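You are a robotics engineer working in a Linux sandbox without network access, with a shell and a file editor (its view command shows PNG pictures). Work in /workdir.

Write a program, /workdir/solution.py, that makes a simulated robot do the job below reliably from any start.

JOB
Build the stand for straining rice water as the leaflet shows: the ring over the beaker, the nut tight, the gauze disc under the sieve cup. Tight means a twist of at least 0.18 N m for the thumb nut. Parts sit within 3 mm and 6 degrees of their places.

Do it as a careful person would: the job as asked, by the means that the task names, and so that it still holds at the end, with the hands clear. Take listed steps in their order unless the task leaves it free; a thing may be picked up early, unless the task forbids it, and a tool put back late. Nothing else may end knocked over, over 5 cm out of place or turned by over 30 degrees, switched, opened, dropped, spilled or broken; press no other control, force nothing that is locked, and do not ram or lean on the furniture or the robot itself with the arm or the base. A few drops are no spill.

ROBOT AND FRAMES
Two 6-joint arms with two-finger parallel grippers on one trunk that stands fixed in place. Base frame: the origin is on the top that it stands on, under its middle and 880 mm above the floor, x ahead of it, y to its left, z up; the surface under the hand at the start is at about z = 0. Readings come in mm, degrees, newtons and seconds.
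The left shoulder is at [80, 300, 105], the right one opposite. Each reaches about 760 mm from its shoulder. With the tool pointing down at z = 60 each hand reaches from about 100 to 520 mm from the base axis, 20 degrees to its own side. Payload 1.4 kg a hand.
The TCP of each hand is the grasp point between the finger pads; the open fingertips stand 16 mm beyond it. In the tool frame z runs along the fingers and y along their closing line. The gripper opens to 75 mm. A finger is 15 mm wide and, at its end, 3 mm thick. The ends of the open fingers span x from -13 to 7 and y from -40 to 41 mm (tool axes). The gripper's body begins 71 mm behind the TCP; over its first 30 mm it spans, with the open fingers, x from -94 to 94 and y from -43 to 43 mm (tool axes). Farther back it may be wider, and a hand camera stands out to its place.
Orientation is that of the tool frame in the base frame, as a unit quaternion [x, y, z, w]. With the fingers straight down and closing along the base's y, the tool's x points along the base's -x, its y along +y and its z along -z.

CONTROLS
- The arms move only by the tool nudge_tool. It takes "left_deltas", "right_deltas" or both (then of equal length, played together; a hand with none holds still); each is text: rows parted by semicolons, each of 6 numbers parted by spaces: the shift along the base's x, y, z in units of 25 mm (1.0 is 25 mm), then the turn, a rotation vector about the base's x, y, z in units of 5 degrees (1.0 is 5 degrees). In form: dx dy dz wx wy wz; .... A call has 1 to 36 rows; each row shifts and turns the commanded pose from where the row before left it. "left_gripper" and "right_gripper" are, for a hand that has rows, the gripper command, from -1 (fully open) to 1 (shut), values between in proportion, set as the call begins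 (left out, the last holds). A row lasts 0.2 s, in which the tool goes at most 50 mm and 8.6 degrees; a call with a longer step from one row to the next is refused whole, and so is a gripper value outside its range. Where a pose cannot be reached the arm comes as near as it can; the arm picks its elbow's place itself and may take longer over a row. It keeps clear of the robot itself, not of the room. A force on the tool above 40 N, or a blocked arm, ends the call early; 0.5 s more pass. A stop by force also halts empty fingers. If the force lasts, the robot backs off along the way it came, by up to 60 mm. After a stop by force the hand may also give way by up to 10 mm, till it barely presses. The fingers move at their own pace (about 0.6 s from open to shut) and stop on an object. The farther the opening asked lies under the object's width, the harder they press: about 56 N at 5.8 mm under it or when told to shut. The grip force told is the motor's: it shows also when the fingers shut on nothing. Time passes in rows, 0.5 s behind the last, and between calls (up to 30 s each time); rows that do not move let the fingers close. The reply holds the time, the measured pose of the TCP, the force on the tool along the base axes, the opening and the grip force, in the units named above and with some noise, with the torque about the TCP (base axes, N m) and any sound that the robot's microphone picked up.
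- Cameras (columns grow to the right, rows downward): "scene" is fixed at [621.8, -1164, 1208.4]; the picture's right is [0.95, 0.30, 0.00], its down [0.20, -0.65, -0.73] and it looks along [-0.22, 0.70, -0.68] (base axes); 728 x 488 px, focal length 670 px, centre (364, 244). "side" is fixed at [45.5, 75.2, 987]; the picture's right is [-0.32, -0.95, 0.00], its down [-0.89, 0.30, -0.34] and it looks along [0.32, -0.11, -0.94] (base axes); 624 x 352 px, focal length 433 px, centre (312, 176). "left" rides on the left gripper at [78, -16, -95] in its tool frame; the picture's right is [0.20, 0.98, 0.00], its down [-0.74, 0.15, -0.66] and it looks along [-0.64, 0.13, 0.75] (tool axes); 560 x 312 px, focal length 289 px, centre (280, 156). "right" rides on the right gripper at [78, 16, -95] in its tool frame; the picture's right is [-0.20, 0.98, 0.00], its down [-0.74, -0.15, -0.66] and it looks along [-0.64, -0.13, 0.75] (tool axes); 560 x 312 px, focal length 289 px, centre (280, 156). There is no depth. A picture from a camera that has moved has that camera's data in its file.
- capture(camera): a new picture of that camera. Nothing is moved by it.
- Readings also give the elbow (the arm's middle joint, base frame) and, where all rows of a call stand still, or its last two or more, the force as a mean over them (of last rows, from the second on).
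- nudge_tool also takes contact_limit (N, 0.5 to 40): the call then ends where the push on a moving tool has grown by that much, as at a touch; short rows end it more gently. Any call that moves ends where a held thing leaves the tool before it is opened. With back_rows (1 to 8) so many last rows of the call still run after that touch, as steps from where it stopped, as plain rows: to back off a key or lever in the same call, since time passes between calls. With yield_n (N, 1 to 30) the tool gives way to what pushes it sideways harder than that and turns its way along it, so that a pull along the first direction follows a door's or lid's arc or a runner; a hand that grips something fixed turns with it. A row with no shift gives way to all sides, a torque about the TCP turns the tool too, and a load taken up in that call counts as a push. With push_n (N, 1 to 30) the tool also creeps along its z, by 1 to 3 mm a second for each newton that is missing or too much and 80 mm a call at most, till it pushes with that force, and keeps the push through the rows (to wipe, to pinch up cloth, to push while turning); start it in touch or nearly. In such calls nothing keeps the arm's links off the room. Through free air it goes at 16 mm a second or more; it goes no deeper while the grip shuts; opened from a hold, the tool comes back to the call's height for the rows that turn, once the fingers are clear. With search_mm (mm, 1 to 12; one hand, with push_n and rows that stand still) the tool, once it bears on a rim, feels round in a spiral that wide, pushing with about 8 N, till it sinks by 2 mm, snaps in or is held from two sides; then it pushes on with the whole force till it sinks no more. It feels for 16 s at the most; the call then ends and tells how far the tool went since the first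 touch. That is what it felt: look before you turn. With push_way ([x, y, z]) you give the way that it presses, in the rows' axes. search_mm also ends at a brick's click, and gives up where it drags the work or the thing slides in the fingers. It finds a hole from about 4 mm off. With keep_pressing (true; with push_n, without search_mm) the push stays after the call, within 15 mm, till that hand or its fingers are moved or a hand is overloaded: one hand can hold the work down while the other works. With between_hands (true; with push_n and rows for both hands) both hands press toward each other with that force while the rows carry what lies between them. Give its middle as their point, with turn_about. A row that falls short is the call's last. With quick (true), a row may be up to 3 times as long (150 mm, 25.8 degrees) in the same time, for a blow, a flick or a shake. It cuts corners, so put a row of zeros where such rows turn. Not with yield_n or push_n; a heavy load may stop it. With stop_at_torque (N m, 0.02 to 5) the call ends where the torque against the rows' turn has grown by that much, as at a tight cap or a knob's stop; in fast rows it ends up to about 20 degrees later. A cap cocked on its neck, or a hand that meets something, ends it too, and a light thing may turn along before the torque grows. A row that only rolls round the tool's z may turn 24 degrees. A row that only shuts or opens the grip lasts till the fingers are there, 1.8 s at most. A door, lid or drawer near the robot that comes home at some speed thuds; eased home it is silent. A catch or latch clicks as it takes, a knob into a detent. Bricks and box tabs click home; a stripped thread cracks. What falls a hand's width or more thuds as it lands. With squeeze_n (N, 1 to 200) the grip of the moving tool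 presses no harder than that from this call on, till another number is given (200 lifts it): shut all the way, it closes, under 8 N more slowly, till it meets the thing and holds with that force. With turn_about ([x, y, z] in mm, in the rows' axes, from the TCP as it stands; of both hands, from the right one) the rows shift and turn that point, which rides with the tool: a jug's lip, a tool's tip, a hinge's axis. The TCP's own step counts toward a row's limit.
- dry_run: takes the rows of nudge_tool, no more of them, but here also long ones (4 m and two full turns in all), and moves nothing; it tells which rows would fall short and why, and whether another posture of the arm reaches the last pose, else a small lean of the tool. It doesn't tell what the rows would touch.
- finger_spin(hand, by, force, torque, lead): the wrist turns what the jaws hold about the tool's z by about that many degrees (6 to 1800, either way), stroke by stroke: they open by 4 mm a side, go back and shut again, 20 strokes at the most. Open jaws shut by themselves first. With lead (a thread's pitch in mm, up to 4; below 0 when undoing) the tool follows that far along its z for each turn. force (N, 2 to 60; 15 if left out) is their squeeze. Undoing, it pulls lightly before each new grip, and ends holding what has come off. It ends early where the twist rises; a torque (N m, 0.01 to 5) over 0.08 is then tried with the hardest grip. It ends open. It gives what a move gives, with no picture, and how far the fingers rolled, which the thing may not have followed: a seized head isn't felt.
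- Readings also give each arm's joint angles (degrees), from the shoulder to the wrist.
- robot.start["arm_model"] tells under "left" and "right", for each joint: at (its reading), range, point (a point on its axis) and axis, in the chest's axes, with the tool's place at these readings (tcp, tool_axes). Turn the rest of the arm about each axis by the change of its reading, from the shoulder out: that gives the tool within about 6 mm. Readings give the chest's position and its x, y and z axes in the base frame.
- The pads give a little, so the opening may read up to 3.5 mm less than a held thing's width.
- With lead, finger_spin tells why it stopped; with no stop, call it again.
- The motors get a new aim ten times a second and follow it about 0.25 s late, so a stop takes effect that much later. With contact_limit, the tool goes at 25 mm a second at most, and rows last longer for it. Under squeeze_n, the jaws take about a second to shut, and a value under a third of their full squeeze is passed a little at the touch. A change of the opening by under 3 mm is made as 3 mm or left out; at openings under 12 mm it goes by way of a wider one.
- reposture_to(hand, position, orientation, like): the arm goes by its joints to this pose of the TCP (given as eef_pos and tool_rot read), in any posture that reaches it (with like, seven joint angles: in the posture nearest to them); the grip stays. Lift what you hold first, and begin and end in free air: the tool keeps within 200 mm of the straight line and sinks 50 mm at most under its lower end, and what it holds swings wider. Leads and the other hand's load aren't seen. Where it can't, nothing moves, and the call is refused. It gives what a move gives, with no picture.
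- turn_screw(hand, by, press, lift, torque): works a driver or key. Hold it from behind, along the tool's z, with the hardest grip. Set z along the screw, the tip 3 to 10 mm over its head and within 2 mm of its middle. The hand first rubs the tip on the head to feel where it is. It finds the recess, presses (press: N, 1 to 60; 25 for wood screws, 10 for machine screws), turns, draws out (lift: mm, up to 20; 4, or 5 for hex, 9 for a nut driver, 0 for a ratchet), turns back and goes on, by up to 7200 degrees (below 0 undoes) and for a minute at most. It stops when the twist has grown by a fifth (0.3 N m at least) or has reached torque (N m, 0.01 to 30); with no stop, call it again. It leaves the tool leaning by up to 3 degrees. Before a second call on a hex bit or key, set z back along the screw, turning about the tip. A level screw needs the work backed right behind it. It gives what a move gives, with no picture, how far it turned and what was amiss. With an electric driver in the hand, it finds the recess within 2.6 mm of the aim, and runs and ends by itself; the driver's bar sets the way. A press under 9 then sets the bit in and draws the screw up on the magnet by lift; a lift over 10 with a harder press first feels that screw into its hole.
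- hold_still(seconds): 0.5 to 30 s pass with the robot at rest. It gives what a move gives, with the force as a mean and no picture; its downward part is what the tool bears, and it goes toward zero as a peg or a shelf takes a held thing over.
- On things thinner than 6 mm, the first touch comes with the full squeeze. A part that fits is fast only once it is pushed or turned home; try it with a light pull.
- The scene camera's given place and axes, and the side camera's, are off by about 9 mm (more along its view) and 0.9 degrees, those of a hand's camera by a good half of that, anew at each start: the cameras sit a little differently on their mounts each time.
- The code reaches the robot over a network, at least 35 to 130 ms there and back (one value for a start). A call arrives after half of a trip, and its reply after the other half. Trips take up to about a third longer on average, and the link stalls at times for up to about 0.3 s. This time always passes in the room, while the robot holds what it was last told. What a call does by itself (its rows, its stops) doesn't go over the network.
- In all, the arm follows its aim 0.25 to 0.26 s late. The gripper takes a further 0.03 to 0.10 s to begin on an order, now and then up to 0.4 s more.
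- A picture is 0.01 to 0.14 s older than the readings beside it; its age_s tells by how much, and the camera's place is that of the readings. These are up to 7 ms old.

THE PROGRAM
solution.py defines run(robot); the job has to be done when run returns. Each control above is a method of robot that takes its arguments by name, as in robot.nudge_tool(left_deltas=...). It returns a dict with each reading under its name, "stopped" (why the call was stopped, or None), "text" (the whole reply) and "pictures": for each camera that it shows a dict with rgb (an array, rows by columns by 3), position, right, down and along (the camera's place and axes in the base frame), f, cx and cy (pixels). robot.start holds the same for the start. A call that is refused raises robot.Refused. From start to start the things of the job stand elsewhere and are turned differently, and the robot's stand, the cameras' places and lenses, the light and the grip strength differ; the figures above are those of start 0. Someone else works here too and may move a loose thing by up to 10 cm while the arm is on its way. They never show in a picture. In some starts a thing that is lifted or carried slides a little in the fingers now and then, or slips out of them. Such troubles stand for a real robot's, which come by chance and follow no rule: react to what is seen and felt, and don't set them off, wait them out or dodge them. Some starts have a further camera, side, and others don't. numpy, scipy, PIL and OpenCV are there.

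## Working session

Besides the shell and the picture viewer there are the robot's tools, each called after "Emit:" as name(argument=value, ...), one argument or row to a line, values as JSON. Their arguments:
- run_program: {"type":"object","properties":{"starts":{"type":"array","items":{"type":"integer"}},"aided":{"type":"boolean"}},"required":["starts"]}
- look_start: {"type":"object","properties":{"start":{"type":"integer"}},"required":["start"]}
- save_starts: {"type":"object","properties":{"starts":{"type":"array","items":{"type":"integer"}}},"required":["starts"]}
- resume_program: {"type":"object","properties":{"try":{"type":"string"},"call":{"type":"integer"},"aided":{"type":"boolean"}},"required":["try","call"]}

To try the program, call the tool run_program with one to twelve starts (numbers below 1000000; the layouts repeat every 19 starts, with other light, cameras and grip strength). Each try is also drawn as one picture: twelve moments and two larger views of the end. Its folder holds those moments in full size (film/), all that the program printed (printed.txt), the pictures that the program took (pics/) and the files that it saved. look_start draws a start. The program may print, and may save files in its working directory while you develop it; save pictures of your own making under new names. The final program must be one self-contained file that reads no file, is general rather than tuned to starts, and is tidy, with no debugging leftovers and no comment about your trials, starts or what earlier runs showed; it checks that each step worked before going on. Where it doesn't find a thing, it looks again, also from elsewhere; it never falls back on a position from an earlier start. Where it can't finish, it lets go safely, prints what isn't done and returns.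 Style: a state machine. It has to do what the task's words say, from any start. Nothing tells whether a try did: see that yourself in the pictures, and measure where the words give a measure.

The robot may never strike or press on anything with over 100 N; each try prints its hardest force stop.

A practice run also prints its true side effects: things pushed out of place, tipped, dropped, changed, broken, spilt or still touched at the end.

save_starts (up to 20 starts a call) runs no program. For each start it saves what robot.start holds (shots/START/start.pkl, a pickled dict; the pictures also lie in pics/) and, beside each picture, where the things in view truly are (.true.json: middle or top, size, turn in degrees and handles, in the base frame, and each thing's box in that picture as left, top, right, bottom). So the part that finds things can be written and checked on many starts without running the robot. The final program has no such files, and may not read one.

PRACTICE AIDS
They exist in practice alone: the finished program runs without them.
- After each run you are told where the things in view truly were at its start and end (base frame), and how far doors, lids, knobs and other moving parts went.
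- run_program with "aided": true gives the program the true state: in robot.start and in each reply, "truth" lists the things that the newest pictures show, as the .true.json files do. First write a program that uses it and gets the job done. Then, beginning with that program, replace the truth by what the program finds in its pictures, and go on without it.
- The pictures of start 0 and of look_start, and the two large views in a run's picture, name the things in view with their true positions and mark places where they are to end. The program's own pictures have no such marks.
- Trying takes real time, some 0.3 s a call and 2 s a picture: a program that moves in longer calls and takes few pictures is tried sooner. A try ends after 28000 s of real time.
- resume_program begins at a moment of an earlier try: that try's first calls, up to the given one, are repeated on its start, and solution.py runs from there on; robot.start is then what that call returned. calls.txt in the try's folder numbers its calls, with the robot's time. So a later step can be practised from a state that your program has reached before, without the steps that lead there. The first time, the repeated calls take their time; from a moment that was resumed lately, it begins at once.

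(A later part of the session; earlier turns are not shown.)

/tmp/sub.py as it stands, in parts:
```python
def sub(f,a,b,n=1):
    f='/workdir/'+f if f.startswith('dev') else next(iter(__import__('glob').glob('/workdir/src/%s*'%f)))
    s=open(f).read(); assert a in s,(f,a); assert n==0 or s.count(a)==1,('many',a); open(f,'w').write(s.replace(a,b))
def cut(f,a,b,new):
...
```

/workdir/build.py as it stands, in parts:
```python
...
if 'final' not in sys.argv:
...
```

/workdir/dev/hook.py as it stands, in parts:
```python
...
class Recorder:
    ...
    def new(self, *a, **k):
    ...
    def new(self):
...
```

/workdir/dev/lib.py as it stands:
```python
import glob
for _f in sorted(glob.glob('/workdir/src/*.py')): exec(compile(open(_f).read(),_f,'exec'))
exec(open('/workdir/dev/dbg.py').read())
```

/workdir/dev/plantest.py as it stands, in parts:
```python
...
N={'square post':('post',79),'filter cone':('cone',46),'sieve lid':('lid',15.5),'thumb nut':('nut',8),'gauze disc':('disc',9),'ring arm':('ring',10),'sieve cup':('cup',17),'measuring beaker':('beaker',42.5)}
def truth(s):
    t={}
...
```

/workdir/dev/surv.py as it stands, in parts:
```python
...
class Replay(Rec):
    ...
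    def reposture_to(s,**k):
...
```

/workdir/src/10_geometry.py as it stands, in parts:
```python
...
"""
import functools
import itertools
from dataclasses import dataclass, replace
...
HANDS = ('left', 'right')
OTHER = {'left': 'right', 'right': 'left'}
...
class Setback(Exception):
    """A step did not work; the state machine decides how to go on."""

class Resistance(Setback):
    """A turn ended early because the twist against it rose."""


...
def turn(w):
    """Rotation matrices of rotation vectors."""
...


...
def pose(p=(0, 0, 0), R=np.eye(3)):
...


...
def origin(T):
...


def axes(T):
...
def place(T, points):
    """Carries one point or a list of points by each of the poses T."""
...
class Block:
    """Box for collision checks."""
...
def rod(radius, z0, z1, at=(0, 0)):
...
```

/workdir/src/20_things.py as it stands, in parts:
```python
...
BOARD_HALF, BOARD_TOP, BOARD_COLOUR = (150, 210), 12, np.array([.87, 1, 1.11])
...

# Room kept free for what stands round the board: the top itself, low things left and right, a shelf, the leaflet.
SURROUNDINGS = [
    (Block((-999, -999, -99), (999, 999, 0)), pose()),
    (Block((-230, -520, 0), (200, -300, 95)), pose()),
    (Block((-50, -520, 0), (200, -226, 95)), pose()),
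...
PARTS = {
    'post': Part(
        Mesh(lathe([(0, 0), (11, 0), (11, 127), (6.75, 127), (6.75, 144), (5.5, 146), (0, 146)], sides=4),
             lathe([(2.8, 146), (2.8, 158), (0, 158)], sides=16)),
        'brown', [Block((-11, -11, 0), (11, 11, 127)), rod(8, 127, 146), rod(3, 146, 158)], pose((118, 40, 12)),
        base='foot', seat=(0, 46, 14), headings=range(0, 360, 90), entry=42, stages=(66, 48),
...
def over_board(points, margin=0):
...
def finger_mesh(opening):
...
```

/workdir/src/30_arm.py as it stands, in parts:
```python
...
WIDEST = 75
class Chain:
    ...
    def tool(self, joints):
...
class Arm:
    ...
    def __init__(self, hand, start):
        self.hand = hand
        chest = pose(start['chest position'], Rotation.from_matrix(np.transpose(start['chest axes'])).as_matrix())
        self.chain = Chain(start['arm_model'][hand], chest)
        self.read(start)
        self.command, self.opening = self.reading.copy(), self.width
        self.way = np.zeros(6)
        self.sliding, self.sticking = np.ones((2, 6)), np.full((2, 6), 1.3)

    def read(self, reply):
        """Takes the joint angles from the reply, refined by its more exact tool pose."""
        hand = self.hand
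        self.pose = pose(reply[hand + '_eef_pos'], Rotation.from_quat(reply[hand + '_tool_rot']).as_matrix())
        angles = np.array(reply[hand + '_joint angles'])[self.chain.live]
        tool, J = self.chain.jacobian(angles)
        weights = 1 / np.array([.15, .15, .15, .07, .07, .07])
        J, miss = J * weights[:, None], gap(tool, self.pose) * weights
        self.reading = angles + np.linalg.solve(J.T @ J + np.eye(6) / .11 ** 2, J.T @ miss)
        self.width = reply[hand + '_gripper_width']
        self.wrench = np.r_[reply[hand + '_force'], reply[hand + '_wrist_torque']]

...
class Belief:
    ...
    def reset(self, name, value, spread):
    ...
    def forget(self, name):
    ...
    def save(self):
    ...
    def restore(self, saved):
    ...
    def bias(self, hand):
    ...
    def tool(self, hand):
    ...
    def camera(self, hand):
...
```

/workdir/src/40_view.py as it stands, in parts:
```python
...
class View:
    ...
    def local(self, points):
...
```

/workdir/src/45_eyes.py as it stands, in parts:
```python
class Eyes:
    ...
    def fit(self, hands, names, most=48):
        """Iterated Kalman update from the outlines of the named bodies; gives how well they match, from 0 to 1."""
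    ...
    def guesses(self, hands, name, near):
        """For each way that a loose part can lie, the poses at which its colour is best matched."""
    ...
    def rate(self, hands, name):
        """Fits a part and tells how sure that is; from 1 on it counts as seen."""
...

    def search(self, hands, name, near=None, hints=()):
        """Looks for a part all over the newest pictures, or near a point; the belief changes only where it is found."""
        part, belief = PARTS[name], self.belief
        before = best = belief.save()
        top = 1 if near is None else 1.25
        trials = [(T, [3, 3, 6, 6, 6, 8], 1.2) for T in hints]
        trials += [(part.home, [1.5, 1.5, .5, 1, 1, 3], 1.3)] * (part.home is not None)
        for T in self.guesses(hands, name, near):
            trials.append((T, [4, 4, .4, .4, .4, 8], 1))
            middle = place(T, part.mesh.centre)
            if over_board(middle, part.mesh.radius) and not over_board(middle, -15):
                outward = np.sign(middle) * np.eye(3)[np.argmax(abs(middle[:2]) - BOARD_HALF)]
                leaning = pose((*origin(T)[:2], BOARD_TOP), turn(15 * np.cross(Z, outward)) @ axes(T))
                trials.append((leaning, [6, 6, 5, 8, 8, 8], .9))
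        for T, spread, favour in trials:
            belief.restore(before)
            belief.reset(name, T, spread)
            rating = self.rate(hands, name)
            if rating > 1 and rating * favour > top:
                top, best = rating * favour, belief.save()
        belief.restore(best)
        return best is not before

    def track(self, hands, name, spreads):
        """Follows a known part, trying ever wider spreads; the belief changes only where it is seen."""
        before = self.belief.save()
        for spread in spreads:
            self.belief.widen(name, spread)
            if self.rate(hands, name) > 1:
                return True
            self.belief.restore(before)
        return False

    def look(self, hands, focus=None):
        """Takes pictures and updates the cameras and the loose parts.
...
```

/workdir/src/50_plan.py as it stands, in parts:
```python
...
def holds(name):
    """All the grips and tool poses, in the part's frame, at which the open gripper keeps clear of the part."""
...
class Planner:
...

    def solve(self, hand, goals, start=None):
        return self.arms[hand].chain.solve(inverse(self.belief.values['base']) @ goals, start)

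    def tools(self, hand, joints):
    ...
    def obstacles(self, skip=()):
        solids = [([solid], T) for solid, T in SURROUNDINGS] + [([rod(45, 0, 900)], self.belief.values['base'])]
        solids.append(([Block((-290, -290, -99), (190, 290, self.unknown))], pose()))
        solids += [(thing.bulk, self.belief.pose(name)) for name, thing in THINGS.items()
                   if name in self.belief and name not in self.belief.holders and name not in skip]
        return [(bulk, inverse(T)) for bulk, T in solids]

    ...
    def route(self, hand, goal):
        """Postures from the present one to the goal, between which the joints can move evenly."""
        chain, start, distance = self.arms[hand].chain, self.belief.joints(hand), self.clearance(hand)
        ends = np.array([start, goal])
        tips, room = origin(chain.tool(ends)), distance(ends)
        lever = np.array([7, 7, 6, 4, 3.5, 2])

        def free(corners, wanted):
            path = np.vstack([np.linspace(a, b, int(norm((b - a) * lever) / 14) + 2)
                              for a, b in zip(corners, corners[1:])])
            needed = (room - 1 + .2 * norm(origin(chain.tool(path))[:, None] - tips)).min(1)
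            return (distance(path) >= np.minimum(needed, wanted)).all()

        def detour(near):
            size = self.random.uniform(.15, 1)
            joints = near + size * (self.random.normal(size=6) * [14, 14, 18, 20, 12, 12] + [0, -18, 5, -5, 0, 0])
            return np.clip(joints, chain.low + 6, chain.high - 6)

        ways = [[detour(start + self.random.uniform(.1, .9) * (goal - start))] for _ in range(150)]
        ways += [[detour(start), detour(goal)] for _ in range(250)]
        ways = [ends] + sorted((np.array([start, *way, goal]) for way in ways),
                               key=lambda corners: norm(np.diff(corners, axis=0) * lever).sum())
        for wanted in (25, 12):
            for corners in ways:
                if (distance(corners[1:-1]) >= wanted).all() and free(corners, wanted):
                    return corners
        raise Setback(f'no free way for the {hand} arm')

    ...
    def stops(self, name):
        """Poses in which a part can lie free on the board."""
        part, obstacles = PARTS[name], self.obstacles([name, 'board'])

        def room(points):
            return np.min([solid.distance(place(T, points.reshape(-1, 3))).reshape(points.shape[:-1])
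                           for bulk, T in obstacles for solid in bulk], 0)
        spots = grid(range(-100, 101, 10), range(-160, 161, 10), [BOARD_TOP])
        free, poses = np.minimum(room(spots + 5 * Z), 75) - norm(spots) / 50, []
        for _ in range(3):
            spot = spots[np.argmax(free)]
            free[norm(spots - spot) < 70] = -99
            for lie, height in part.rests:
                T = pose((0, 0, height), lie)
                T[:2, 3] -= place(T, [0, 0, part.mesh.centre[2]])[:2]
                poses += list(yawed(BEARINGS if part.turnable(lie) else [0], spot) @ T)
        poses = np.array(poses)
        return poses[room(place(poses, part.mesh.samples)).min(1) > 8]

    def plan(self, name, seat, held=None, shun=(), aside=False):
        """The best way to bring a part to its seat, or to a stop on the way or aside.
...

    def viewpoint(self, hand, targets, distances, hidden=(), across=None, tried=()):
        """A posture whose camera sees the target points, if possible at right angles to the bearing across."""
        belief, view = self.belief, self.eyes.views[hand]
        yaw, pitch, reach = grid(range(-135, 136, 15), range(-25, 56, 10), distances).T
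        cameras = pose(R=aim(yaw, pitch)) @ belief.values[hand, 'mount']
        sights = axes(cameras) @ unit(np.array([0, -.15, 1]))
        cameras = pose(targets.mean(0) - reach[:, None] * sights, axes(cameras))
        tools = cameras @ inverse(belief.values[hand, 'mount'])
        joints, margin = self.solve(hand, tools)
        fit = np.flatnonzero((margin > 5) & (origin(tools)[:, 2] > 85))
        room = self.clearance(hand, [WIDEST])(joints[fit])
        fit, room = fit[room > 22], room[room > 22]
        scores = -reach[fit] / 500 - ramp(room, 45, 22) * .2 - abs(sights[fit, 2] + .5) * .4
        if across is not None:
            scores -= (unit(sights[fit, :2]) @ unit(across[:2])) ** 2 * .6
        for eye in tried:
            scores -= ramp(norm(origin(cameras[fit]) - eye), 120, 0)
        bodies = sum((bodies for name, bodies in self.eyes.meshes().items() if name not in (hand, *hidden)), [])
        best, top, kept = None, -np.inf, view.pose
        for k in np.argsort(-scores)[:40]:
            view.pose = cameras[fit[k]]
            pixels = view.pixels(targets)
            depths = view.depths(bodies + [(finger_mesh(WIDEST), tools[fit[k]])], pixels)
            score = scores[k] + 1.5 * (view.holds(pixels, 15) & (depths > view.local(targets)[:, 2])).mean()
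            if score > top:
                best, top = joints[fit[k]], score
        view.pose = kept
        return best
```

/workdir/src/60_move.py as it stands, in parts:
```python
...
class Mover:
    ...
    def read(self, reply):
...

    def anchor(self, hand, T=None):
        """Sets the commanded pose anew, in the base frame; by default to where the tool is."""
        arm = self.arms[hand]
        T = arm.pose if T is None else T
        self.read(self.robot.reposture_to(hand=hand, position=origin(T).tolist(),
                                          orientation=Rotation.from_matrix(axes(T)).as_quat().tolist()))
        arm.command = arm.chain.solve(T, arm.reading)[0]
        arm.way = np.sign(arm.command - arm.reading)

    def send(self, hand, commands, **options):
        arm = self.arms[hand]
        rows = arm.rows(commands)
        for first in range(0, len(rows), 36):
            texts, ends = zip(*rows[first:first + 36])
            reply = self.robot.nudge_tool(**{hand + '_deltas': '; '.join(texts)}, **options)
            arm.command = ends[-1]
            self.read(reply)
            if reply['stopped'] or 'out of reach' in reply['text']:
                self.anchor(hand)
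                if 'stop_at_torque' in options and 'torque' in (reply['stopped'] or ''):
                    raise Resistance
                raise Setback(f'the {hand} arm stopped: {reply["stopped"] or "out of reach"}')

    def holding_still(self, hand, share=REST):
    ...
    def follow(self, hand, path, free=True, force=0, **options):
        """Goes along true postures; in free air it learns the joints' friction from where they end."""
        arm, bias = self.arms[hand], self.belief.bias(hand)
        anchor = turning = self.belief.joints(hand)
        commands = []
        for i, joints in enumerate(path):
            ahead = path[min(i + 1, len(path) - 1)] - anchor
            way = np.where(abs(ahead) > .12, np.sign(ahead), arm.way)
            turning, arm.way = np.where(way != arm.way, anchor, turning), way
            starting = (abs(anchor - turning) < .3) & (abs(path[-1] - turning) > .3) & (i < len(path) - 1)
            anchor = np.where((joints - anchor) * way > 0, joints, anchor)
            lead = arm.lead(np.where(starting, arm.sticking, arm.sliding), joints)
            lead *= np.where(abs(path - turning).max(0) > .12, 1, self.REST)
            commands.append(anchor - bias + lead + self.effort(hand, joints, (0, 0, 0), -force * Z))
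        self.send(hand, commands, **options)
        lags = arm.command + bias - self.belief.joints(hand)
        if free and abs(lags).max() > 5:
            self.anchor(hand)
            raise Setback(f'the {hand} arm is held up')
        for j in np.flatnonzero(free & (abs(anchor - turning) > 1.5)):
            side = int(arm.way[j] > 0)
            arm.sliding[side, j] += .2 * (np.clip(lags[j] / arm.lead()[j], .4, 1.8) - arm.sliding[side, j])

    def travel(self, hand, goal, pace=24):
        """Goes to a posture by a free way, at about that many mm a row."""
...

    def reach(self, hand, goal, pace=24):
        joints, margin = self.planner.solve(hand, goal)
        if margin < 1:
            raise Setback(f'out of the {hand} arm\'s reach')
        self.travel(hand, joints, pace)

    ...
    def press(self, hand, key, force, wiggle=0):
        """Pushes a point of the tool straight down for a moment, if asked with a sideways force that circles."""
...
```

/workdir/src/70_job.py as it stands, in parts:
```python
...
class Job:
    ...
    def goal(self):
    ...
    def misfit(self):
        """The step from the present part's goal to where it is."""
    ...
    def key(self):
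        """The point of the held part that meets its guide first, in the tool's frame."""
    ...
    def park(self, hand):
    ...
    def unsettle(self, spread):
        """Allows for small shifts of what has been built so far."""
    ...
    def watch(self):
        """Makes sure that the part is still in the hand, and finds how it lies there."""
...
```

```bash
cd /workdir && cat src/70*; cat S L dev/sub.py dev/plantest.py dev/surv.py
```

```text
# --------------------------------------------------------------------------------------------------------- job

SNUG, TIGHT = .18, .42      # N m as the motors tell it, which is up to 0.15 more than the nut gets
LIMITS = (2.8, 2.5, 5, 5)   # for the faults of a part on its place
PATIENCE = 7                # setbacks with one part before it is given up


def within(*tolerances):
    """Weights for a miss of a pose: mm along the three axes, then degrees about them."""
    return np.diag(1 / np.array(tolerances, float))


class Job:
    """The state machine. Each state is a method that returns the next state, or None at the end."""

    def __init__(self, robot):
        self.robot = robot
        self.arms = {hand: Arm(hand, robot.start) for hand in HANDS}
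        self.belief = Belief(self.arms, robot.start)
        self.eyes = Eyes(robot, self.arms, self.belief)
        self.planner = Planner(self.arms, self.belief, self.eyes)
        self.mover = Mover(robot, self.arms, self.belief, self.planner)
        self.todo, self.plan, self.cameras = list(PARTS), None, HANDS
        self.setbacks, self.failed_holds, self.nut_heights = 0, [], []

    def run(self, state):
        while state:
            try:
                state = state()
            except (Setback, self.robot.Refused) as trouble:
                print(f'{self.name}: {trouble}')
                self.setbacks += 1
                state = self.recover if self.setbacks <= PATIENCE + 2 else self.abandon

    # ------------------------------------------------------------------------------------------------ helpers

    @property
    def name(self):
        """The part in turn."""
        return self.todo[0] if self.todo else 'stand'

    def seat(self, name):
        """Where a part belongs, on the thing under it as that stands now."""
        part = PARTS[name]
        seat = self.belief.pose(part.base) @ pose(part.seat)
        square = part.base in FIXTURES or len(PARTS[part.base].headings) > 0
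        return seat @ yawed(wrap(heading(seat), 90) * square - heading(seat))

    def faults(self, name):
        """By how much a part is off its place: sideways and in height in mm, in lean and in turn in degrees."""
        T = inverse(self.seat(name)) @ self.belief.pose(name)
        turned = min((abs(wrap(heading(T) - way)) for way in PARTS[name].headings), default=0)
        return np.array([norm(place(T, PARTS[name].mesh.centre[2] * Z)[:2]), abs(T[2, 3]), tilt(T), turned])

    def goal(self):
        return self.seat(self.name) @ yawed(self.plan.spin) if self.plan.stop is None else self.plan.stop

    def misfit(self):
        """The step from the present part's goal to where it is."""
        return gap(self.goal(), self.belief.pose(self.name))

    def tool_for(self, T):
        return T @ inverse(self.belief.values[self.name])

    def key(self):
        """The point of the held part that meets its guide first, in the tool's frame."""
        return place(self.belief.values[self.name], PARTS[self.name].key * Z)

    def park(self, hand):
        side = 1 if hand == 'left' else -1
        joints = self.arms[hand].chain.solve(pose((230, 300 * side, 200), aim(-20 * side, 20)))[0]
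        if abs(joints - self.belief.joints(hand)).max() > 5:
            self.mover.travel(hand, joints)

    def unsettle(self, spread):
        """Allows for small shifts of what has been built so far."""
        for name in PARTS:
            if name not in self.todo:
                self.belief.widen(name, spread * np.array([1, 1, .6, 1, 1, 1.5]) * (.4 if name == 'post' else 1))

    def gripping(self):
        width = self.plan.grip.width
        return max(width - 5, .5) < self.arms[self.plan.hand].width < width + 5

    def over_place(self):
        """Whether the part in turn is on or over its place."""
        T = inverse(self.seat(self.name)) @ self.belief.pose(self.name)
        return norm(T[:2, 3]) < 12 and T[2, 3] > -6 and tilt(T) < 25

    def watch(self):
        """Makes sure that the part is still in the hand, and finds how it lies there."""
        self.unsettle(.15)
        if not self.gripping() or self.eyes.look(self.cameras, self.name) is False:
            raise Setback('not seen in the hand')

    def views(self, targets, count):
        """Moves the cameras to one view of the target points after another, and yields the hand for each."""
        tried = []
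        for hand in (HANDS if targets[:, 1].mean() > 0 else HANDS[::-1]) * count:
            joints = self.planner.viewpoint(hand, targets, (190, 240, 290), [self.name], tried=tried)
            if joints is not None:
                self.park(OTHER[hand])
                self.mover.travel(hand, joints)
                tried.append(origin(self.belief.camera(hand)[0]))
                yield hand

    # ------------------------------------------------------------------------------------------------- states

    def survey(self):
        """Looks at the board from both sides, and finds it and the parts."""
        belief, eyes = self.belief, self.eyes
        for place_x, place_y, yaw, pitch in ((235, 215, 36, 12), (200, 230, 40, 20), (260, 260, 55, 15)):
            for hand, side in zip(HANDS, (1, -1)):
                self.mover.anchor(hand, pose((place_x, place_y * side, 175), aim(-yaw * side, pitch)))
            for hand in HANDS:
                eyes.capture(hand)
            first = next((hand for hand in HANDS if eyes.find_board(hand)), None)
            if first:
                break
        else:
            print('the parts board is not found')
            return self.report
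        eyes.fit([OTHER[first]], list(FIXTURES), 70)
        for hand in HANDS:
            eyes.set_balance(hand)
            eyes.fit([hand], [hand])
        for name in PARTS:
            eyes.search(HANDS, name)
        return self.choose

    def choose(self):
        """Decides how the part in turn is taken and put."""
        name = self.name
        if name not in self.belief:
            return self.seek
        if PARTS[name].threaded and self.nut_heights and self.over_place():
            self.mover.reach(self.plan.hand, backed(self.nut_start()[0], 20))
            return self.stroke
        if self.over_place() and (self.faults(name) < LIMITS).all() and not PARTS[name].threaded:
            return self.advance
        self.plan = self.planner.plan(name, self.seat(name), shun=self.failed_holds)
        return self.approach

    def seek(self):
        """Looks for the part in turn at one spot after another."""
        name, seat = self.name, self.seat(self.name)
        spots = [(-110, 140), (40, 160), (-110, -140), (100, -100), (-220, 110), (-220, -100), (-40, 0), (110, 60)]
        spots = [np.r_[spot, 20] for spot in spots] + [origin(seat) + PARTS[name].entry * Z]
        if self.plan:
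            spots.sort(key=lambda spot: norm(spot[:2] - origin(self.belief.pose(self.plan.hand))[:2]))
        for spot in spots:
            for hand in self.views(circle(50, 0, 12) + spot, 1):
                self.eyes.look([hand])
                if self.eyes.search([hand], name, hints=[seat]):
                    return self.choose
        self.setbacks += PATIENCE // 2
        raise Setback('not found')

    def approach(self):
        """Brings the open hand before the part and makes sure that it still lies there."""
        name, plan, belief = self.name, self.plan, self.belief
        self.park(OTHER[plan.hand])
        planned = belief.pose(name)
        self.mover.reach(plan.hand, backed(planned @ plan.hold, 40))
        if not self.eyes.look([plan.hand], name):
            belief.forget(name)
            return self.seek
        change = gap(planned, belief.pose(name))
        return self.choose if norm(change[:3]) > 6 or norm(change[3:]) > 8 else self.grasp

    def grasp(self):
        name, plan, belief, mover = self.name, self.plan, self.belief, self.mover
        hand = plan.hand
        mover.jaws(hand, plan.grip.opening)
        for height, weights in ((16, within(2.5, 2.5, 4, 2.5, 2.5, 2.5)), (0, within(1.3, 1.3, 2, 2, 2, 2))):
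            goal = backed(belief.pose(name) @ plan.hold, height)
            mover.line(hand, goal)
            mover.trim(hand, goal, (0, 0, 10), weights, 6)
            if height and not self.eyes.look([hand], name):
                raise Setback('lost from sight')
        mover.jaws(hand, 0, PARTS[name].squeeze)
        belief.attach(name, hand)
        if not self.gripping():
            self.failed_holds.append(plan.hold)
            raise Setback('missed')
        return self.lift

    def lift(self):
        name, hand, part = self.name, self.plan.hand, PARTS[self.name]
        height = origin(self.belief.pose(name))[2]
        rise = origin(self.seat(name))[2] + part.stages[0] - height if self.over_place() else part.draw * (height < 90)
        self.mover.line(hand, raised(self.belief.pose(hand), max(rise, 0)), free=False)
        self.cameras = [hand]
        self.watch()
        return self.carry

    def carry(self):
        """Brings the part over its place, and the other hand's camera to where it sees that from the side."""
        name, hand, part = self.name, self.plan.hand, PARTS[self.name]
        held = replace(self.plan, hold=inverse(self.belief.values[name]))
        self.plan = self.planner.plan(name, self.seat(name), held, aside=self.setbacks > PATIENCE)
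        self.park(OTHER[hand])
        goal = self.goal()
        if self.plan.stop is not None:
            self.mover.reach(hand, self.tool_for(raised(goal, 30)), 16)
            return self.set_down
        self.mover.reach(hand, self.tool_for(raised(goal, part.stages[0])), 16)
        mouth = place(goal, (part.entry + part.key) * Z)
        targets = mouth + np.vstack([circle(min(part.mesh.radius, 30), z, 8) for z in (-12, 0, 12, 24)])
        sight = mouth - origin(self.belief.camera(hand)[0])
        joints = self.planner.viewpoint(OTHER[hand], targets, (190, 230, 280, 340), (name, part.base), sight)
        if joints is not None:
            self.mover.travel(OTHER[hand], joints)
            self.cameras = [OTHER[hand], hand]
        return self.align

    def set_down(self):
        """Stands the part on the board, to take it again in a better way."""
        hand, mover = self.plan.hand, self.mover
        self.watch()
        goal = self.tool_for(raised(self.goal(), 8))
        mover.line(hand, goal, 4)
        mover.trim(hand, goal, self.key(), within(6, 6, 4, 1.5, 1.5, 4))
        mover.dip(hand, self.key(), self.misfit()[2] + 3, 1)
        return self.release

    def align(self):
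        """Lowers the part stage by stage, and lines it up so that a dip takes it into its guide."""
        hand, part, mover = self.plan.hand, PARTS[self.name], self.mover
        stages = list(part.stages[1:])
        for _ in range(10):
            self.watch()
            if (norm(gap(self.plan.hold, inverse(self.belief.values[self.name])).reshape(2, 3)) > 7).any():
                raise Setback('slid in the fingers')
            key, arc = self.key(), mover.arc(hand, self.key())
            goal = self.tool_for(raised(self.goal(), stages[0]))
            goal = pose((arc + Z) * (part.entry - part.stages[-1])) @ goal
            weights = within(part.slack, part.slack, 3, 2, 2, 2.5)
            weights[:2, 2] = arc[:2] / part.slack
            miss = mover.miss(hand, goal, key)
            if len(stages) == 1 and abs(weights @ miss).max() < 1:
                break
            if abs(miss[2]) > 8:
                mover.line(hand, raised(goal, 2), 4)
            if len(stages) > 1:
                stages.pop(0)
                mover.trim(hand, goal, key, within(2, 2, 4, 3, 3, 3), 3)
            else:
                mover.trim(hand, goal, key, np.diag([1.8, 1.8, 1.15, 1.4, 1.4, 1.3]) @ weights)
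        return self.insert

    def insert(self):
        """Lowers the part into its guide and presses it home."""
        hand, part, mover = self.plan.hand, PARTS[self.name], self.mover
        key, goal = self.key(), self.tool_for(self.goal())

        def height():
            return -mover.miss(hand, goal, key)[2]
        mover.dip(hand, key, height() - part.entry + 4, part.push)
        if part.threaded:
            self.watch()
            if norm(self.misfit()[:2]) > 2.5 or self.misfit()[2] > part.entry + 1:
                raise Setback('not on the stud')
            return self.screw
        if height() > part.entry - 2:
            mover.press(hand, key, part.push, 2)
        while 2.5 < height() < part.entry - 1:
            before = height()
            mover.line(hand, raised(goal, max(before - 14, -1)), 3, free=False)
            if before - height() < 2:
                break
        mover.press(hand, key, part.push)
        self.unsettle(.5)
        self.watch()
        if self.misfit()[2] > 2:
            mover.press(hand, self.key(), part.push * 1.5, 2.5)
            self.watch()
        if self.misfit()[2] > part.entry / 2:
            raise Setback('does not go in')
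        return self.release

    def screw(self):
        """Starts the nut on its thread with the grip that carried it."""
        name, hand, belief = self.name, self.plan.hand, self.belief
        self.park(OTHER[hand])
        self.cameras, self.nut_heights = [hand], [self.misfit()[2]]
        belief.detach(name)
        turns = self.planner.sweep(name, hand, self.plan.grip, pose(-origin(belief.pose(name))) @ belief.pose(hand))
        self.spin(min(turns, default=-15), 2)
        return self.stroke

    def spin(self, angle, force):
        """Turns the gripped nut briskly; tells whether it went freely."""
        hand, centre = self.plan.hand, origin(self.belief.pose(self.name))
        try:
            self.mover.swing(hand, centre, angle, free=False, force=force, stop_at_torque=.15)
        except Resistance:
            return False
        return self.arms[hand].wrench[5] < SNUG

    def nut_start(self):
        """The tool pose from which the hand can turn the nut farthest, and the bearing at which that turn ends."""
        hold = self.plan.grip.hold(0, 45)
        turns = self.planner.sweep(self.name, self.plan.hand, self.plan.grip, hold)
        if len(turns) < 5:
            raise Setback('no room to turn it')
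        return yawed(turns[-1], origin(self.belief.pose(self.name))) @ hold, turns[0]

    def regrip(self, squeeze):
        """Lets go of the nut and takes it again as far back as the hand can; gives the turn that it has before it."""
        name, hand, belief, mover = self.name, self.plan.hand, self.belief, self.mover
        (start, end), centre = self.nut_start(), origin(belief.pose(name))
        mover.jaws(hand, self.plan.grip.opening)
        mover.swing(hand, centre, bearing(start) - bearing(belief.pose(hand)), raised(start, 2), 12)
        belief.reset(name, raised(self.seat(name), self.misfit()[2]), [.4, .4, .7, 1, 1, 0])
        if not self.eyes.look([hand], name) or norm(self.misfit()[:2]) > 4:
            raise Setback('not seen on the stud')
        self.nut_heights.append(self.misfit()[2])
        if len(self.nut_heights) > 10 and self.nut_heights[-11] - self.nut_heights[-1] < 1:
            raise Setback('does not run down the thread')
        start = pose(origin(belief.pose(name)) - centre) @ start
        mover.trim(hand, start, (0, 0, 10), within(1.3, 1.3, 1.7, 3, 3, 4), 6)
        mover.jaws(hand, 0, squeeze)
        if not self.gripping():
            raise Setback('missed on the stud')
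        return end - bearing(belief.pose(hand))

    def stroke(self):
        """Runs the nut down by one sweep of the hand."""
        return self.stroke if self.spin(self.regrip(PARTS[self.name].squeeze), 1) else self.tighten

    def tighten(self):
        """Turns the nut on in short steps with a hard grip, till the twist shows that it is tight."""
        hand, arm = self.plan.hand, self.arms[self.plan.hand]
        for _ in range(int(-self.regrip(56) / 7)):
            self.mover.swing(hand, origin(self.belief.pose(self.name)), -7, pace=3, free=False)
            if arm.wrench[5] > TIGHT:
                return self.release
        return self.tighten if arm.wrench[5] > SNUG else self.stroke

    def let_go(self):
        """Opens the fingers and draws the hand back."""
        hand, mover = self.plan.hand, self.mover
        if self.name in self.belief.holders:
            self.belief.detach(self.name)
        mover.jaws(hand, self.plan.grip.opening)
        mover.line(hand, backed(self.belief.pose(hand), 35), free=False)
        mover.jaws(hand, WIDEST)

    def release(self):
        self.let_go()
        return self.check if self.setbacks <= PATIENCE else self.withdraw

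    def check(self):
        """Sees whether the part has stayed where it was put."""
        name, part = self.name, PARTS[self.name]
        self.unsettle(.5)
        targets = place(self.belief.pose(name), part.mesh.samples[:24])
        if not (self.eyes.look(self.cameras, name) or any(self.eyes.look([hand], name) for hand in self.views(targets, 2))):
            self.belief.forget(name)
            raise Setback('not seen where it was put')
        if self.plan.stop is not None:
            return self.choose
        if (self.faults(name) > LIMITS).any():
            raise Setback('does not sit right')
        return self.advance

    def advance(self):
        """Goes on to the next part."""
        self.eyes.loose.discard(self.todo.pop(0))
        self.setbacks, self.failed_holds, self.plan = 0, [], None
        for hand in HANDS:
            self.park(hand)
        return self.choose if self.todo else self.review

    def recover(self):
        """After a setback, goes on with the part if it is still held, and else frees the hand and looks for it anew."""
        name = self.name
        if name in self.belief.holders:
            if self.gripping() and self.eyes.look([self.plan.hand], name) is not False:
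                return self.lift
            self.belief.forget(name)
        if self.plan and self.arms[self.plan.hand].width < WIDEST - 5:
            self.let_go()
        return self.choose if self.todo and self.setbacks <= PATIENCE else self.withdraw

    def review(self):
        """Looks the finished stand over, with the hands off it."""
        self.unsettle(.7)
        for hand in self.views(place(self.belief.pose('post'), grid((-40, 40), (-40, 40), (0, 100, 200))), 1):
            self.eyes.look([hand])
        for name in PARTS:
            if (self.faults(name) > LIMITS).any():
                print(f'the {name} has shifted on its place')
        return self.withdraw

    def withdraw(self):
        for hand in HANDS:
            self.park(hand)
        return self.report

    def abandon(self):
        """The last resort: lowers a hand that holds something till it touches, lets go and lifts the hands."""
        for hand in HANDS:
            deltas, gripper = hand + '_deltas', hand + '_gripper'
            if hand in self.belief.holders.values():
                self.robot.nudge_tool(**{deltas: '; '.join(['0 0 -.3 0 0 0'] * 36)}, contact_limit=8)
            self.robot.nudge_tool(**{deltas: '0 0 0 0 0 0', gripper: -1})
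            self.robot.nudge_tool(**{deltas: '; '.join(['0 0 .5 0 0 0'] * 6)})
        return self.report

    def report(self):
        print('Not done: ' + ', '.join(self.todo) if self.todo else 'The stand is built.')


def run(robot):
    job = Job(robot)
    job.run(job.survey)
#!/usr/bin/env python3
"""S RUN: one-screen digest of each start of a run"""
import glob,sys,re
for d in sorted(glob.glob('/workdir/runs/%s_*'%sys.argv[1])):
    print('#',d.split('/')[-1], ' | '.join(l.strip()[:110] for l in open(d+'/printed.txt')))
    try: lines=open(d+'/log.txt').read().splitlines()
    except: continue
    out=[]
    for l in lines:
        l=re.sub(r' +',' ',l.strip()).replace('[ ','[').replace(' ]',']')
        m=re.match(r'(\d+) DONE (\w+) (\[.*?\])',l)
        if m: out.append('%s %s%s'%(m[1],m[2],m[3].replace('. ',' ').replace('.]',']')))
        elif re.match(r'\d+ == (recover|seek|set_down|abandon)',l): out.append(l.split(' [')[0].replace('== ','').upper())
        elif 'SOUND' in l or 'REFUSED' in l or ('STOPPED' in l and 'torque grew' not in l): out.append(l[:120])
    print('  ','; '.join(out))
#!/bin/bash
# L RUN FROM TO [width]: compact log
d=$(ls -d /workdir/runs/$1 2>/dev/null || ls -d /workdir/runs/*$1* | tail -1)
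awk -v a=${2:-0} -v b=${3:-99999} '$1>=a && $1<=b' $d/log.txt | sed 's/  */ /g; s/\[ /[/g; s/ \]/]/g; s/\. / /g; s/\.\]/]/g; s/-0\([] ]\)/0\1/g; s/np.float64//g' | cut -c1-${4:-170}
def sub(f,a,b,n=1):
    f='/workdir/'+f if f.startswith('dev') else next(iter(__import__('glob').glob('/workdir/src/%s*'%f)))
    s=open(f).read(); assert a in s,(f,a); assert n==0 or s.count(a)==1,('many',a); open(f,'w').write(s.replace(a,b))
def cut(f,a,b,new):
    f='/workdir/'+f if f.startswith('dev') else next(iter(__import__('glob').glob('/workdir/src/%s*'%f)))
    s=open(f).read(); i=s.index(a); j=s.index(b,i+1) if b else len(s); open(f,'w').write(s[:i]+new+s[j:])
exec(open('dev/lib.py').read())
import json
N={'square post':('post',79),'filter cone':('cone',46),'sieve lid':('lid',15.5),'thumb nut':('nut',8),'gauze disc':('disc',9),'ring arm':('ring',10),'sieve cup':('cup',17),'measuring beaker':('beaker',42.5)}
def truth(s):
    t={}
    for c in('side','left','right','scene'):
        try: t.update({x['name']:x for x in json.load(open('shots/%d/pics/000_%s.true.json'%(s,c)))['things']})
        except FileNotFoundError: pass
    return t
def make(s):
    st=pickle.load(open('shots/%d/start.pkl'%s,'rb')); t={**truth(s+19),**truth(s)}
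    class R: start=st
    j=Job(R); b=np.array(t['strainer parts board']['centre'])*[1,1,0]; j.belief.reset('base',pose(-b),np.ones(6))
    for k,(n,dz) in N.items():
        if PARTS[n].home is not None: T=PARTS[n].home
        else:
            x=t[k]; c=np.array(x['centre'])-b; R_=turn(x['yaw']*Z*(n=='cup'))
            if x['tilt']>60: R_=turn((x['yaw'])*Z)@ON_SIDE
            elif x['tilt']>5: R_=turn(-x['tilt']*Y)
            T=pose(c-R_@PARTS[n].mesh.centre,R_)
        j.belief.reset(n,T,np.ones(6))
    for h in HANDS: j.eyes.views[h]=View(st['pictures'][h])
    return j,b
def put(j,h,q): j.arms[h].reading=q.copy(); j.arms[h].command=q.copy()
def bear(T): return np.arctan2(-T[1,0]+T[1,2]*0,-T[0,0])/RAD
def show(j,p,n):
    T=j.belief.pose(n)@p.hold; g=j.goal()@p.hold
    return '%s %s%d:%d>%d'%(n[:4],p.hand[0],tilt(p.hold@pose(R=np.diag([-1,1,-1.]))).round(),bear(T).round(),bear(g).round())
def trial(j,verbose=True):
    out=[]; tries=0
    while j.todo:
        for h,sd in zip(HANDS,(1,-1)): put(j,h,j.arms[h].chain.solve(pose((230,300*sd,200),aim(-20*sd,20)))[0])
        n=j.name; part=PARTS[n]
        try:
            tries+=1
            if tries>4: raise Setback
            p=j.plan=j.planner.plan(n,j.seat(n)); g=j.goal(); o=show(j,p,n)
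            if p.stop is not None:
                out.append(o+' STOP%s t%d'%(origin(g)[:2].round(),tilt(g))); j.belief.reset(n,g,np.ones(6)); continue
            out.append(o)
        except Setback: g=j.seat(n)@yawed(part.headings[0] if len(part.headings) else 0); out.append(n+' NONE')
        j.belief.reset(n,g,np.ones(6)); j.todo.pop(0); tries=0
    return out
if __name__=='__main__':
  for s in map(int,sys.argv[1:]) if sys.argv[1:] else range(19):
    j,b=make(s); t0=time.time(); out=trial(j)
    print(s,b[:2],' | '.join(out),'%.0fs'%(time.time()-t0))
"""replays the survey of a recorded run"""
exec(open('/workdir/dev/show.py').read().split("if __name__")[0])
class Replay(Rec):
    Refused=RuntimeError
    def reposture_to(s,**k):
        r=s.calls[s.i][2]; s.i+=1; return r
def survey(run):
    R=Replay(run); R.i,R.k=1,0; j=Job(R); j.survey(); return R,j
def truth_of(R,name='measuring beaker'):
    t={x['name']:x for c in R.calls[:6] if isinstance(c[2],dict) and c[2].get('truth') for x in (c[2]['truth']['things'] if isinstance(c[2]['truth'],dict) else c[2]['truth'])}
    return np.array(t[name]['centre'])-np.array(t['strainer parts board']['centre'])*[1,1,0]
```

```bash
cd /workdir && cat > /tmp/e.py <<'EOF'
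exec(open('/workdir/dev/sub.py').read())
# obstacles / stops
sub('20',"""# Room kept free for what stands round the board: the top itself, low things left and right, a shelf, the leaflet.
SURROUNDINGS = [
    (Block((-999, -999, -99), (999, 999, 0)), pose()),
""","""# Room kept free for what stands round the board: low things left and right, a shelf, the leaflet.
SURROUNDINGS = [
""")
sub('50',"""        solids = [([solid], T) for solid, T in SURROUNDINGS] + [([rod(45, 0, 900)], self.belief.values['base'])]
        solids.append(([Block((-290, -290, -99), (190, 290, self.unknown))], pose()))
""","""        solids = [([solid], T) for solid, T in SURROUNDINGS] + [([rod(45, 0, 900)], self.belief.values['base'])]
        if 'top' not in skip:
            solids.append(([Block((-999, -999, -99), (999, 999, 0)),
                            Block((-290, -290, -99), (190, 290, self.unknown))], pose()))
""")
sub('50',"self.obstacles([name, 'board'])","self.obstacles([name, 'board', 'top'])")
cut('50',"    def viewpoint(self","        belief, view = self.belief",'''    def viewpoints(self, hand, targets, distances, hidden=(), across=None, tried=()):
        """The best postures whose camera sees the target points, if possible at right angles to the way across."""
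''')
cut('50',"        best, top, kept = None",None,'''        ranked, kept = [], view.pose
        for k in np.argsort(-scores)[:40]:
            view.pose = cameras[fit[k]]
            pixels = view.pixels(targets)
            depths = view.depths(bodies + [(finger_mesh(WIDEST), tools[fit[k]])], pixels)
            seen = view.holds(pixels, 15) & (depths > view.local(targets)[:, 2])
            ranked.append((scores[k] + 1.5 * seen.mean(), fit[k]))
        view.pose = kept
        return [joints[k] for _, k in sorted(ranked, reverse=True)[:4]]
''')
sub('50',"raise Setback(f'no free way for the {hand} arm')","raise NoWay(f'no free way for the {hand} arm')")
sub('10','''class Resistance(Setback):''','''class NoWay(Setback):
    """An arm has stayed where it is, because no free way was found."""


class Resistance(Setback):''')
# sync
sub('30',"""        self.way = np.zeros(6)
""","""        self.way, self.rows_sent = np.zeros(6), 0
""")
sub('30',"self.command, self.opening = self.reading.copy(), self.width","self.command = self.reading.copy()")
sub('30',"""        angles = np.array(reply[hand + '_joint angles'])[self.chain.live]
""","""        self.posture = list(reply[hand + '_joint angles'])
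        angles = np.array(self.posture)[self.chain.live]
""")
cut('60',"    def anchor(self","    def send(",'''    def anchor(self, hand, T=None):
        """Sets the commanded pose anew, in the base frame; by default to where the tool is."""
        arm = self.arms[hand]
        T = arm.pose if T is None else T
        self.read(self.robot.reposture_to(hand=hand, position=origin(T).tolist(), like=arm.posture,
                                          orientation=Rotation.from_matrix(axes(T)).as_quat().tolist()))
        arm.command, arm.rows_sent = arm.chain.solve(T, arm.reading)[0], 0
        arm.way = np.sign(arm.command - arm.reading)

    def refresh(self, hand):
        """Gives the command anew as a pose, so that the errors of many rows don't add up."""
        arm = self.arms[hand]
        if arm.rows_sent > 10:
            way = arm.way
            self.anchor(hand, arm.chain.tool(self.holding_still(hand)))
            arm.way = way

''')
sub('60',"""            arm.command = ends[-1]
""","""            arm.command, arm.rows_sent = ends[-1], arm.rows_sent + len(ends)
""")
sub('60',"""        arm, bias = self.arms[hand], self.belief.bias(hand)
        anchor = turning""","""        arm, bias = self.arms[hand], self.belief.bias(hand)
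        if free:
            self.refresh(hand)
        anchor = turning""")
sub('60',"""                return True
            J = weights""","""                return True
            self.refresh(hand)
            J = weights""")
sub('60',"""    def reach(self, hand, goal, pace=24):""",'''    def visit(self, hand, postures):
        """Goes to the first of the postures that there is a free way to; tells whether there is one."""
        for joints in postures:
            with contextlib.suppress(NoWay):
                self.travel(hand, joints)
                return True
        return False

    def reach(self, hand, goal, pace=24):''')
sub('10',"import functools\n","import contextlib\nimport functools\n")
# adopt
cut('45',"    def search(self","    def track(",'''    def adopt(self, hands, name, trials, top=1):
        """Tries poses for a part, each with a spread and a favour, and keeps the one that fits best, if any does."""
        belief = self.belief
        before = best = belief.save()
        for T, spread, favour in trials:
            belief.restore(before)
            belief.reset(name, T, spread)
            rating = self.rate(hands, name)
            if rating > 1 and rating * favour > top:
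                top, best = rating * favour, belief.save()
        belief.restore(best)
        return best is not before

    def search(self, hands, name, near=None, hints=()):
        """Looks for a part all over the newest pictures, or near a point."""
        part = PARTS[name]
        trials = [(T, [3, 3, 6, 6, 6, 8], 1.2) for T in hints]
        trials += [(part.home, [1.5, 1.5, .5, 1, 1, 3], 1.3)] * (part.home is not None)
        for T in self.guesses(hands, name, near):
            trials.append((T, [4, 4, .4, .4, .4, 8], 1))
            middle = place(T, part.mesh.centre)
            if over_board(middle, part.mesh.radius) and not over_board(middle, -15):
                outward = np.sign(middle) * np.eye(3)[np.argmax(abs(middle[:2]) - BOARD_HALF)]
                leaning = pose((*origin(T)[:2], BOARD_TOP), turn(15 * np.cross(Z, outward)) @ axes(T))
                trials.append((leaning, [6, 6, 5, 8, 8, 8], .9))
        return self.adopt(hands, name, trials, 1 if near is None else 1.25)

''')
# job
cut('70',"    def views(self","    # ------------------------------------------------------------------------------------------------- states",'''    def missing(self):
        return [name for name in PARTS if name not in self.belief]

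    def views(self, targets, count):
        """Moves the cameras to one view of the target points after another, and yields the hand for each."""
        tried = []
        for hand in (HANDS if targets[:, 1].mean() > 0 else HANDS[::-1]) * count:
            with self.planner.keeping_above(TALLEST if self.missing() else 0):
                self.park(OTHER[hand])
                postures = self.planner.viewpoints(hand, targets, (190, 240, 290), [self.name], tried=tried)
                arrived = self.mover.visit(hand, postures)
            if arrived:
                tried.append(origin(self.belief.camera(hand)[0]))
                yield hand

    def sighted(self):
        """The cameras that see the part in turn, if need be from elsewhere."""
        name = self.name
        if self.eyes.look(self.cameras, name):
            return self.cameras
        targets = place(self.belief.pose(name), PARTS[name].mesh.samples[:24])
        return next(([hand] for hand in self.views(targets, 2) if self.eyes.look([hand], name)), [])

''')
sub('50',"""    def solve(self, hand, goals""",'''    @contextlib.contextmanager
    def keeping_above(self, height):
        self.unknown = height
        try:
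            yield
        finally:
            self.unknown = 0

    def solve(self, hand, goals''')
sub('70',"""PATIENCE = 7 ""","""TALLEST = 100               # how high a loose part may stand
PATIENCE = 7 """)
sub('70',"""            eyes.search(HANDS, name)
        return self.choose
""","""            eyes.search(HANDS, name)
        return self.seek if self.missing() else self.choose
""")
sub('70','"""Looks for the part in turn at one spot after another."""','"""Looks for the missing parts at one spot after another."""')
sub('70',"""                if self.eyes.search([hand], name, hints=[seat]):
                    return self.choose
""","""                for part in self.missing():
                    self.eyes.search([hand], part, hints=[seat] * (part == name))
                if not self.missing():
                    return self.choose
        if name in self.belief:
            return self.choose
""")
sub('70',"""        joints = self.planner.viewpoint(OTHER[hand], targets, (190, 230, 280, 340), (name, part.base), sight)
        if joints is not None:
            self.mover.travel(OTHER[hand], joints)
            self.cameras""","""        postures = self.planner.viewpoints(OTHER[hand], targets, (190, 230, 280, 340), (name, part.base), sight)
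        if self.mover.visit(OTHER[hand], postures):
            self.cameras""")
sub('70',"""        if self.misfit()[2] > 2:
            mover.press(hand, self.key(), part.push * 1.5, 2.5)
            self.watch()
""","""        before = np.inf
        for wiggle in (.3, .5, .5, .5, .5):
            if not 2 < self.misfit()[2] < before - .7:
                break
            before = self.misfit()[2] if wiggle > .3 else np.inf
            mover.press(hand, self.key(), part.push * 1.5, part.push * wiggle)
            self.watch()
""")
cut('70',"        name, part = self.name, PARTS[self.name]\n        self.unsettle(.5)\n        targets","        if self.plan.stop is not None:\n            return self.choose",'''        name = self.name
        self.unsettle(.5)
        cameras = self.sighted()
        if not cameras:
            self.belief.forget(name)
            raise Setback('not seen where it was put')
        if self.misfit()[2] > 2:
            self.eyes.adopt(cameras, name, [(T, [1, 1, 1, 2, 2, 3], 1) for T in (self.belief.pose(name), self.goal())])
''')
EOF
python3 /tmp/e.py && python3 build.py && grep -n "\.opening" src/*.py | grep -v grip; cat dev/lib.py; timeout 550 python3 dev/plantest.py 0 2 4 10 16 18
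```

```text
2052 lines
import glob
for _f in sorted(glob.glob('/workdir/src/*.py')): exec(compile(open(_f).read(),_f,'exec'))
exec(open('/workdir/dev/dbg.py').read())
0 [385.  -5.] post l30:0>0 | beak l20:-45>-45 | ring l35:0>0 | nut r30:15>45 | cone l40:-30>-30 | disc r30:45>45 | cup l30:-45>-75 STOP[-80. 130.] t0 | cup r35:90>30 | lid l40:-93>-45 16s
2 [335. -55.] post r30:0>0 | beak l20:-45>-45 | ring r35:90>90 | nut r25:30>45 | cone l40:-30>-30 | disc r30:45>45 | cup r5:60>30 STOP[-80. 130.] t0 | cup r30:90>30 | lid l40:-60>-60 16s
4 [385.  -5.] post l30:0>0 | beaker NONE | ring l35:0>0 | nut r15:30>30 STOP[-100.  120.] t0 | nut l30:-45>-45 | cone l40:-30>-30 | disc r30:45>45 | cup l30:-45>-75 STOP[-80. 130.] t0 | cup r35:90>30 | lid r40:30>30 19s
10 [335.  -5.] post l25:0>0 | beak l15:-45>-45 | ring l35:0>0 | nut l30:-90>-60 | cone l40:-30>-30 | disc r30:45>45 | cup r35:-22>60 | lid l40:-60>-60 9s
16 [385.  -5.] post l30:0>0 | beak l20:-45>-45 | ring l35:0>0 | nut NONE | cone l40:-30>-30 | disc l35:-90>-60 | cup l30:-45>-75 STOP[-80. 130.] t0 | cup r35:90>30 | lid l40:-60>-45 15s
18 [385. -55.] post r35:0>0 | beak l25:-60>-60 | ring r40:0>0 | nut NONE | cone l45:-30>-30 | disc r30:45>45 | cup r5:45>-15 STOP[-80. 130.] t0 | cup r35:60>30 | lid l45:-60>-60 14s
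```

```bash
cd /workdir && grep -c keeping_above src/*.py && cat > /tmp/q.py <<'EOF'
exec(open('dev/plantest.py').read().split("if __name__")[0])
for s in range(19):
    t={**truth(s+19),**truth(s)}; b=np.array(t['strainer parts board']['centre'])*[1,1,0]
    print(s,b[:2],' | '.join('%s %s y%d t%d'%(N[k][0][:4],(np.array(t[k]['centre'])-b).round().astype(int).tolist(),t[k]['yaw'],t[k]['tilt']) for k in ('measuring beaker','thumb nut','gauze disc','sieve cup','sieve lid')))
EOF
python3 /tmp/q.py
```

```text
src/10_geometry.py:0
src/20_things.py:0
src/30_arm.py:0
src/40_view.py:0
src/45_eyes.py:0
src/50_plan.py:1
src/60_move.py:0
src/70_job.py:1
0 [385.  -5.] beak [-128, 142, 55] y13 t0 | nut [141, -128, 20] y75 t0 | disc [-3, 155, 21] y-90 t0 | cup [30, -152, 29] y0 t0 | lid [-156, -144, 27] y77 t21
1 [385.  -5.] beak [-125, 176, 55] y144 t0 | nut [142, -122, 20] y135 t0 | disc [-25, 178, 21] y-50 t0 | cup [30, -152, 29] y0 t0 | lid [-130, -139, 28] y18 t0
2 [335. -55.] beak [-93, 134, 55] y61 t0 | nut [145, -100, 20] y62 t0 | disc [-3, 155, 21] y-90 t0 | cup [30, -152, 29] y0 t0 | lid [-123, -147, 28] y7 t0
3 [385.  -5.] beak [-123, 130, 55] y94 t0 | nut [-7, 209, 20] y176 t0 | disc [-12, 136, 21] y-153 t0 | cup [30, -152, 29] y0 t0 | lid [-163, -150, 24] y170 t16
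4 [385.  -5.] beak [-230, 105, 27] y101 t88 | nut [148, -99, 20] y-168 t0 | disc [-3, 155, 21] y-90 t0 | cup [30, -152, 29] y0 t0 | lid [-116, -146, 28] y-54 t0
5 [385.  45.] beak [-146, 148, 55] y38 t0 | nut [140, -89, 20] y-62 t0 | disc [-11, 194, 21] y93 t0 | cup [30, -152, 29] y0 t0 | lid [-137, -149, 28] y-90 t0
6 [385.  -5.] beak [-125, 143, 55] y158 t0 | nut [139, -54, 20] y-45 t0 | disc [1, 138, 21] y-54 t0 | cup [30, -152, 29] y0 t0 | lid [-100, -152, 28] y-90 t0
7 [335. -55.] beak [-140, 157, 55] y70 t0 | nut [125, -132, 20] y90 t0 | disc [-7, 190, 21] y88 t0 | cup [30, -152, 29] y0 t0 | lid [-100, -152, 28] y-90 t0
8 [385.  -5.] beak [-106, 120, 55] y-96 t0 | nut [147, -82, 20] y70 t0 | disc [-3, 155, 21] y-90 t0 | cup [30, -152, 29] y0 t0 | lid [-161, -148, 25] y39 t17
9 [335.  -5.] beak [-141, 149, 55] y-18 t0 | nut [125, -73, 20] y14 t0 | disc [-3, 155, 21] y-90 t0 | cup [30, -152, 29] y0 t0 | lid [-156, -129, 26] y-93 t20
10 [335.  -5.] beak [-124, 158, 55] y-90 t0 | nut [111, -73, 20] y-7 t0 | disc [-10, 182, 21] y138 t0 | cup [77, -153, 29] y-172 t0 | lid [-100, -152, 28] y-90 t0
11 [385.  95.] beak [-130, 141, 55] y-63 t0 | nut [108, -9, 20] y21 t0 | disc [-31, 162, 21] y150 t0 | cup [30, -152, 29] y0 t0 | lid [-102, -141, 28] y101 t0
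12 [385.  45.] beak [-122, 137, 55] y-99 t0 | nut [148, -120, 20] y124 t0 | disc [8, 130, 21] y-100 t0 | cup [30, -152, 29] y0 t0 | lid [-117, -145, 28] y-69 t0
13 [335. -55.] beak [-88, 140, 55] y77 t0 | nut [128, -71, 20] y-126 t0 | disc [-3, 155, 21] y-90 t0 | cup [30, -152, 29] y0 t0 | lid [-158, -152, 26] y-109 t19
14 [335.  45.] beak [-86, 155, 55] y18 t0 | nut [141, -71, 20] y5 t0 | disc [-3, 155, 21] y-90 t0 | cup [30, -152, 29] y0 t0 | lid [-97, -124, 28] y97 t0
15 [385.  45.] beak [-221, 152, 27] y-101 t88 | nut [116, -6, 20] y63 t0 | disc [-11, 157, 21] y-123 t0 | cup [30, -152, 29] y0 t0 | lid [-100, -152, 28] y-90 t0
16 [385.  -5.] beak [-139, 177, 55] y112 t0 | nut [99, -2, 20] y75 t0 | disc [-18, 200, 21] y116 t0 | cup [30, -152, 29] y0 t0 | lid [-130, -141, 28] y-45 t0
17 [385.  -5.] beak [-105, 155, 55] y-90 t0 | nut [134, -81, 20] y48 t0 | disc [-3, 155, 21] y-90 t0 | cup [30, -152, 29] y0 t0 | lid [-138, -131, 28] y103 t0
18 [385. -55.] beak [-133, 169, 55] y-30 t0 | nut [161, -11, 14] y106 t90 | disc [-17, 168, 21] y-155 t0 | cup [30, -152, 29] y0 t0 | lid [-109, -159, 28] y-178 t0
```

```bash
cd /workdir && python3 - <<'EOF'
from PIL import Image
import json,os,glob
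ims=[]
for s in (16,18,4,15):
    for t in (s,s+19):
        f='shots/%d/pics/000_side.png'%t
        if os.path.exists(f):
            j=json.load(open(f.replace('.png','.true.json')))
            b=[x for x in j['things'] if 'board' in x['name']][0]; print(t,b.get('box'))
            l,tp,r,bt=b['box']; cx,cy=(l+r)//2,(tp+bt)//2
            ims.append(Image.open(f).crop((cx-140,cy-105,cx+140,cy+135)).resize((616,528),Image.LANCZOS)); break
W=Image.new('RGB',(1232,1056))
for i,im in enumerate(ims): W.paste(im,(616*(i%2),528*(i//2)))
W.save('v/a.png')
EOF
```

```text
16 [268, 146, 447, 336]
18 [240, 116, 406, 242]
4 [223, 112, 401, 229]
15 [189, 100, 384, 276]
```

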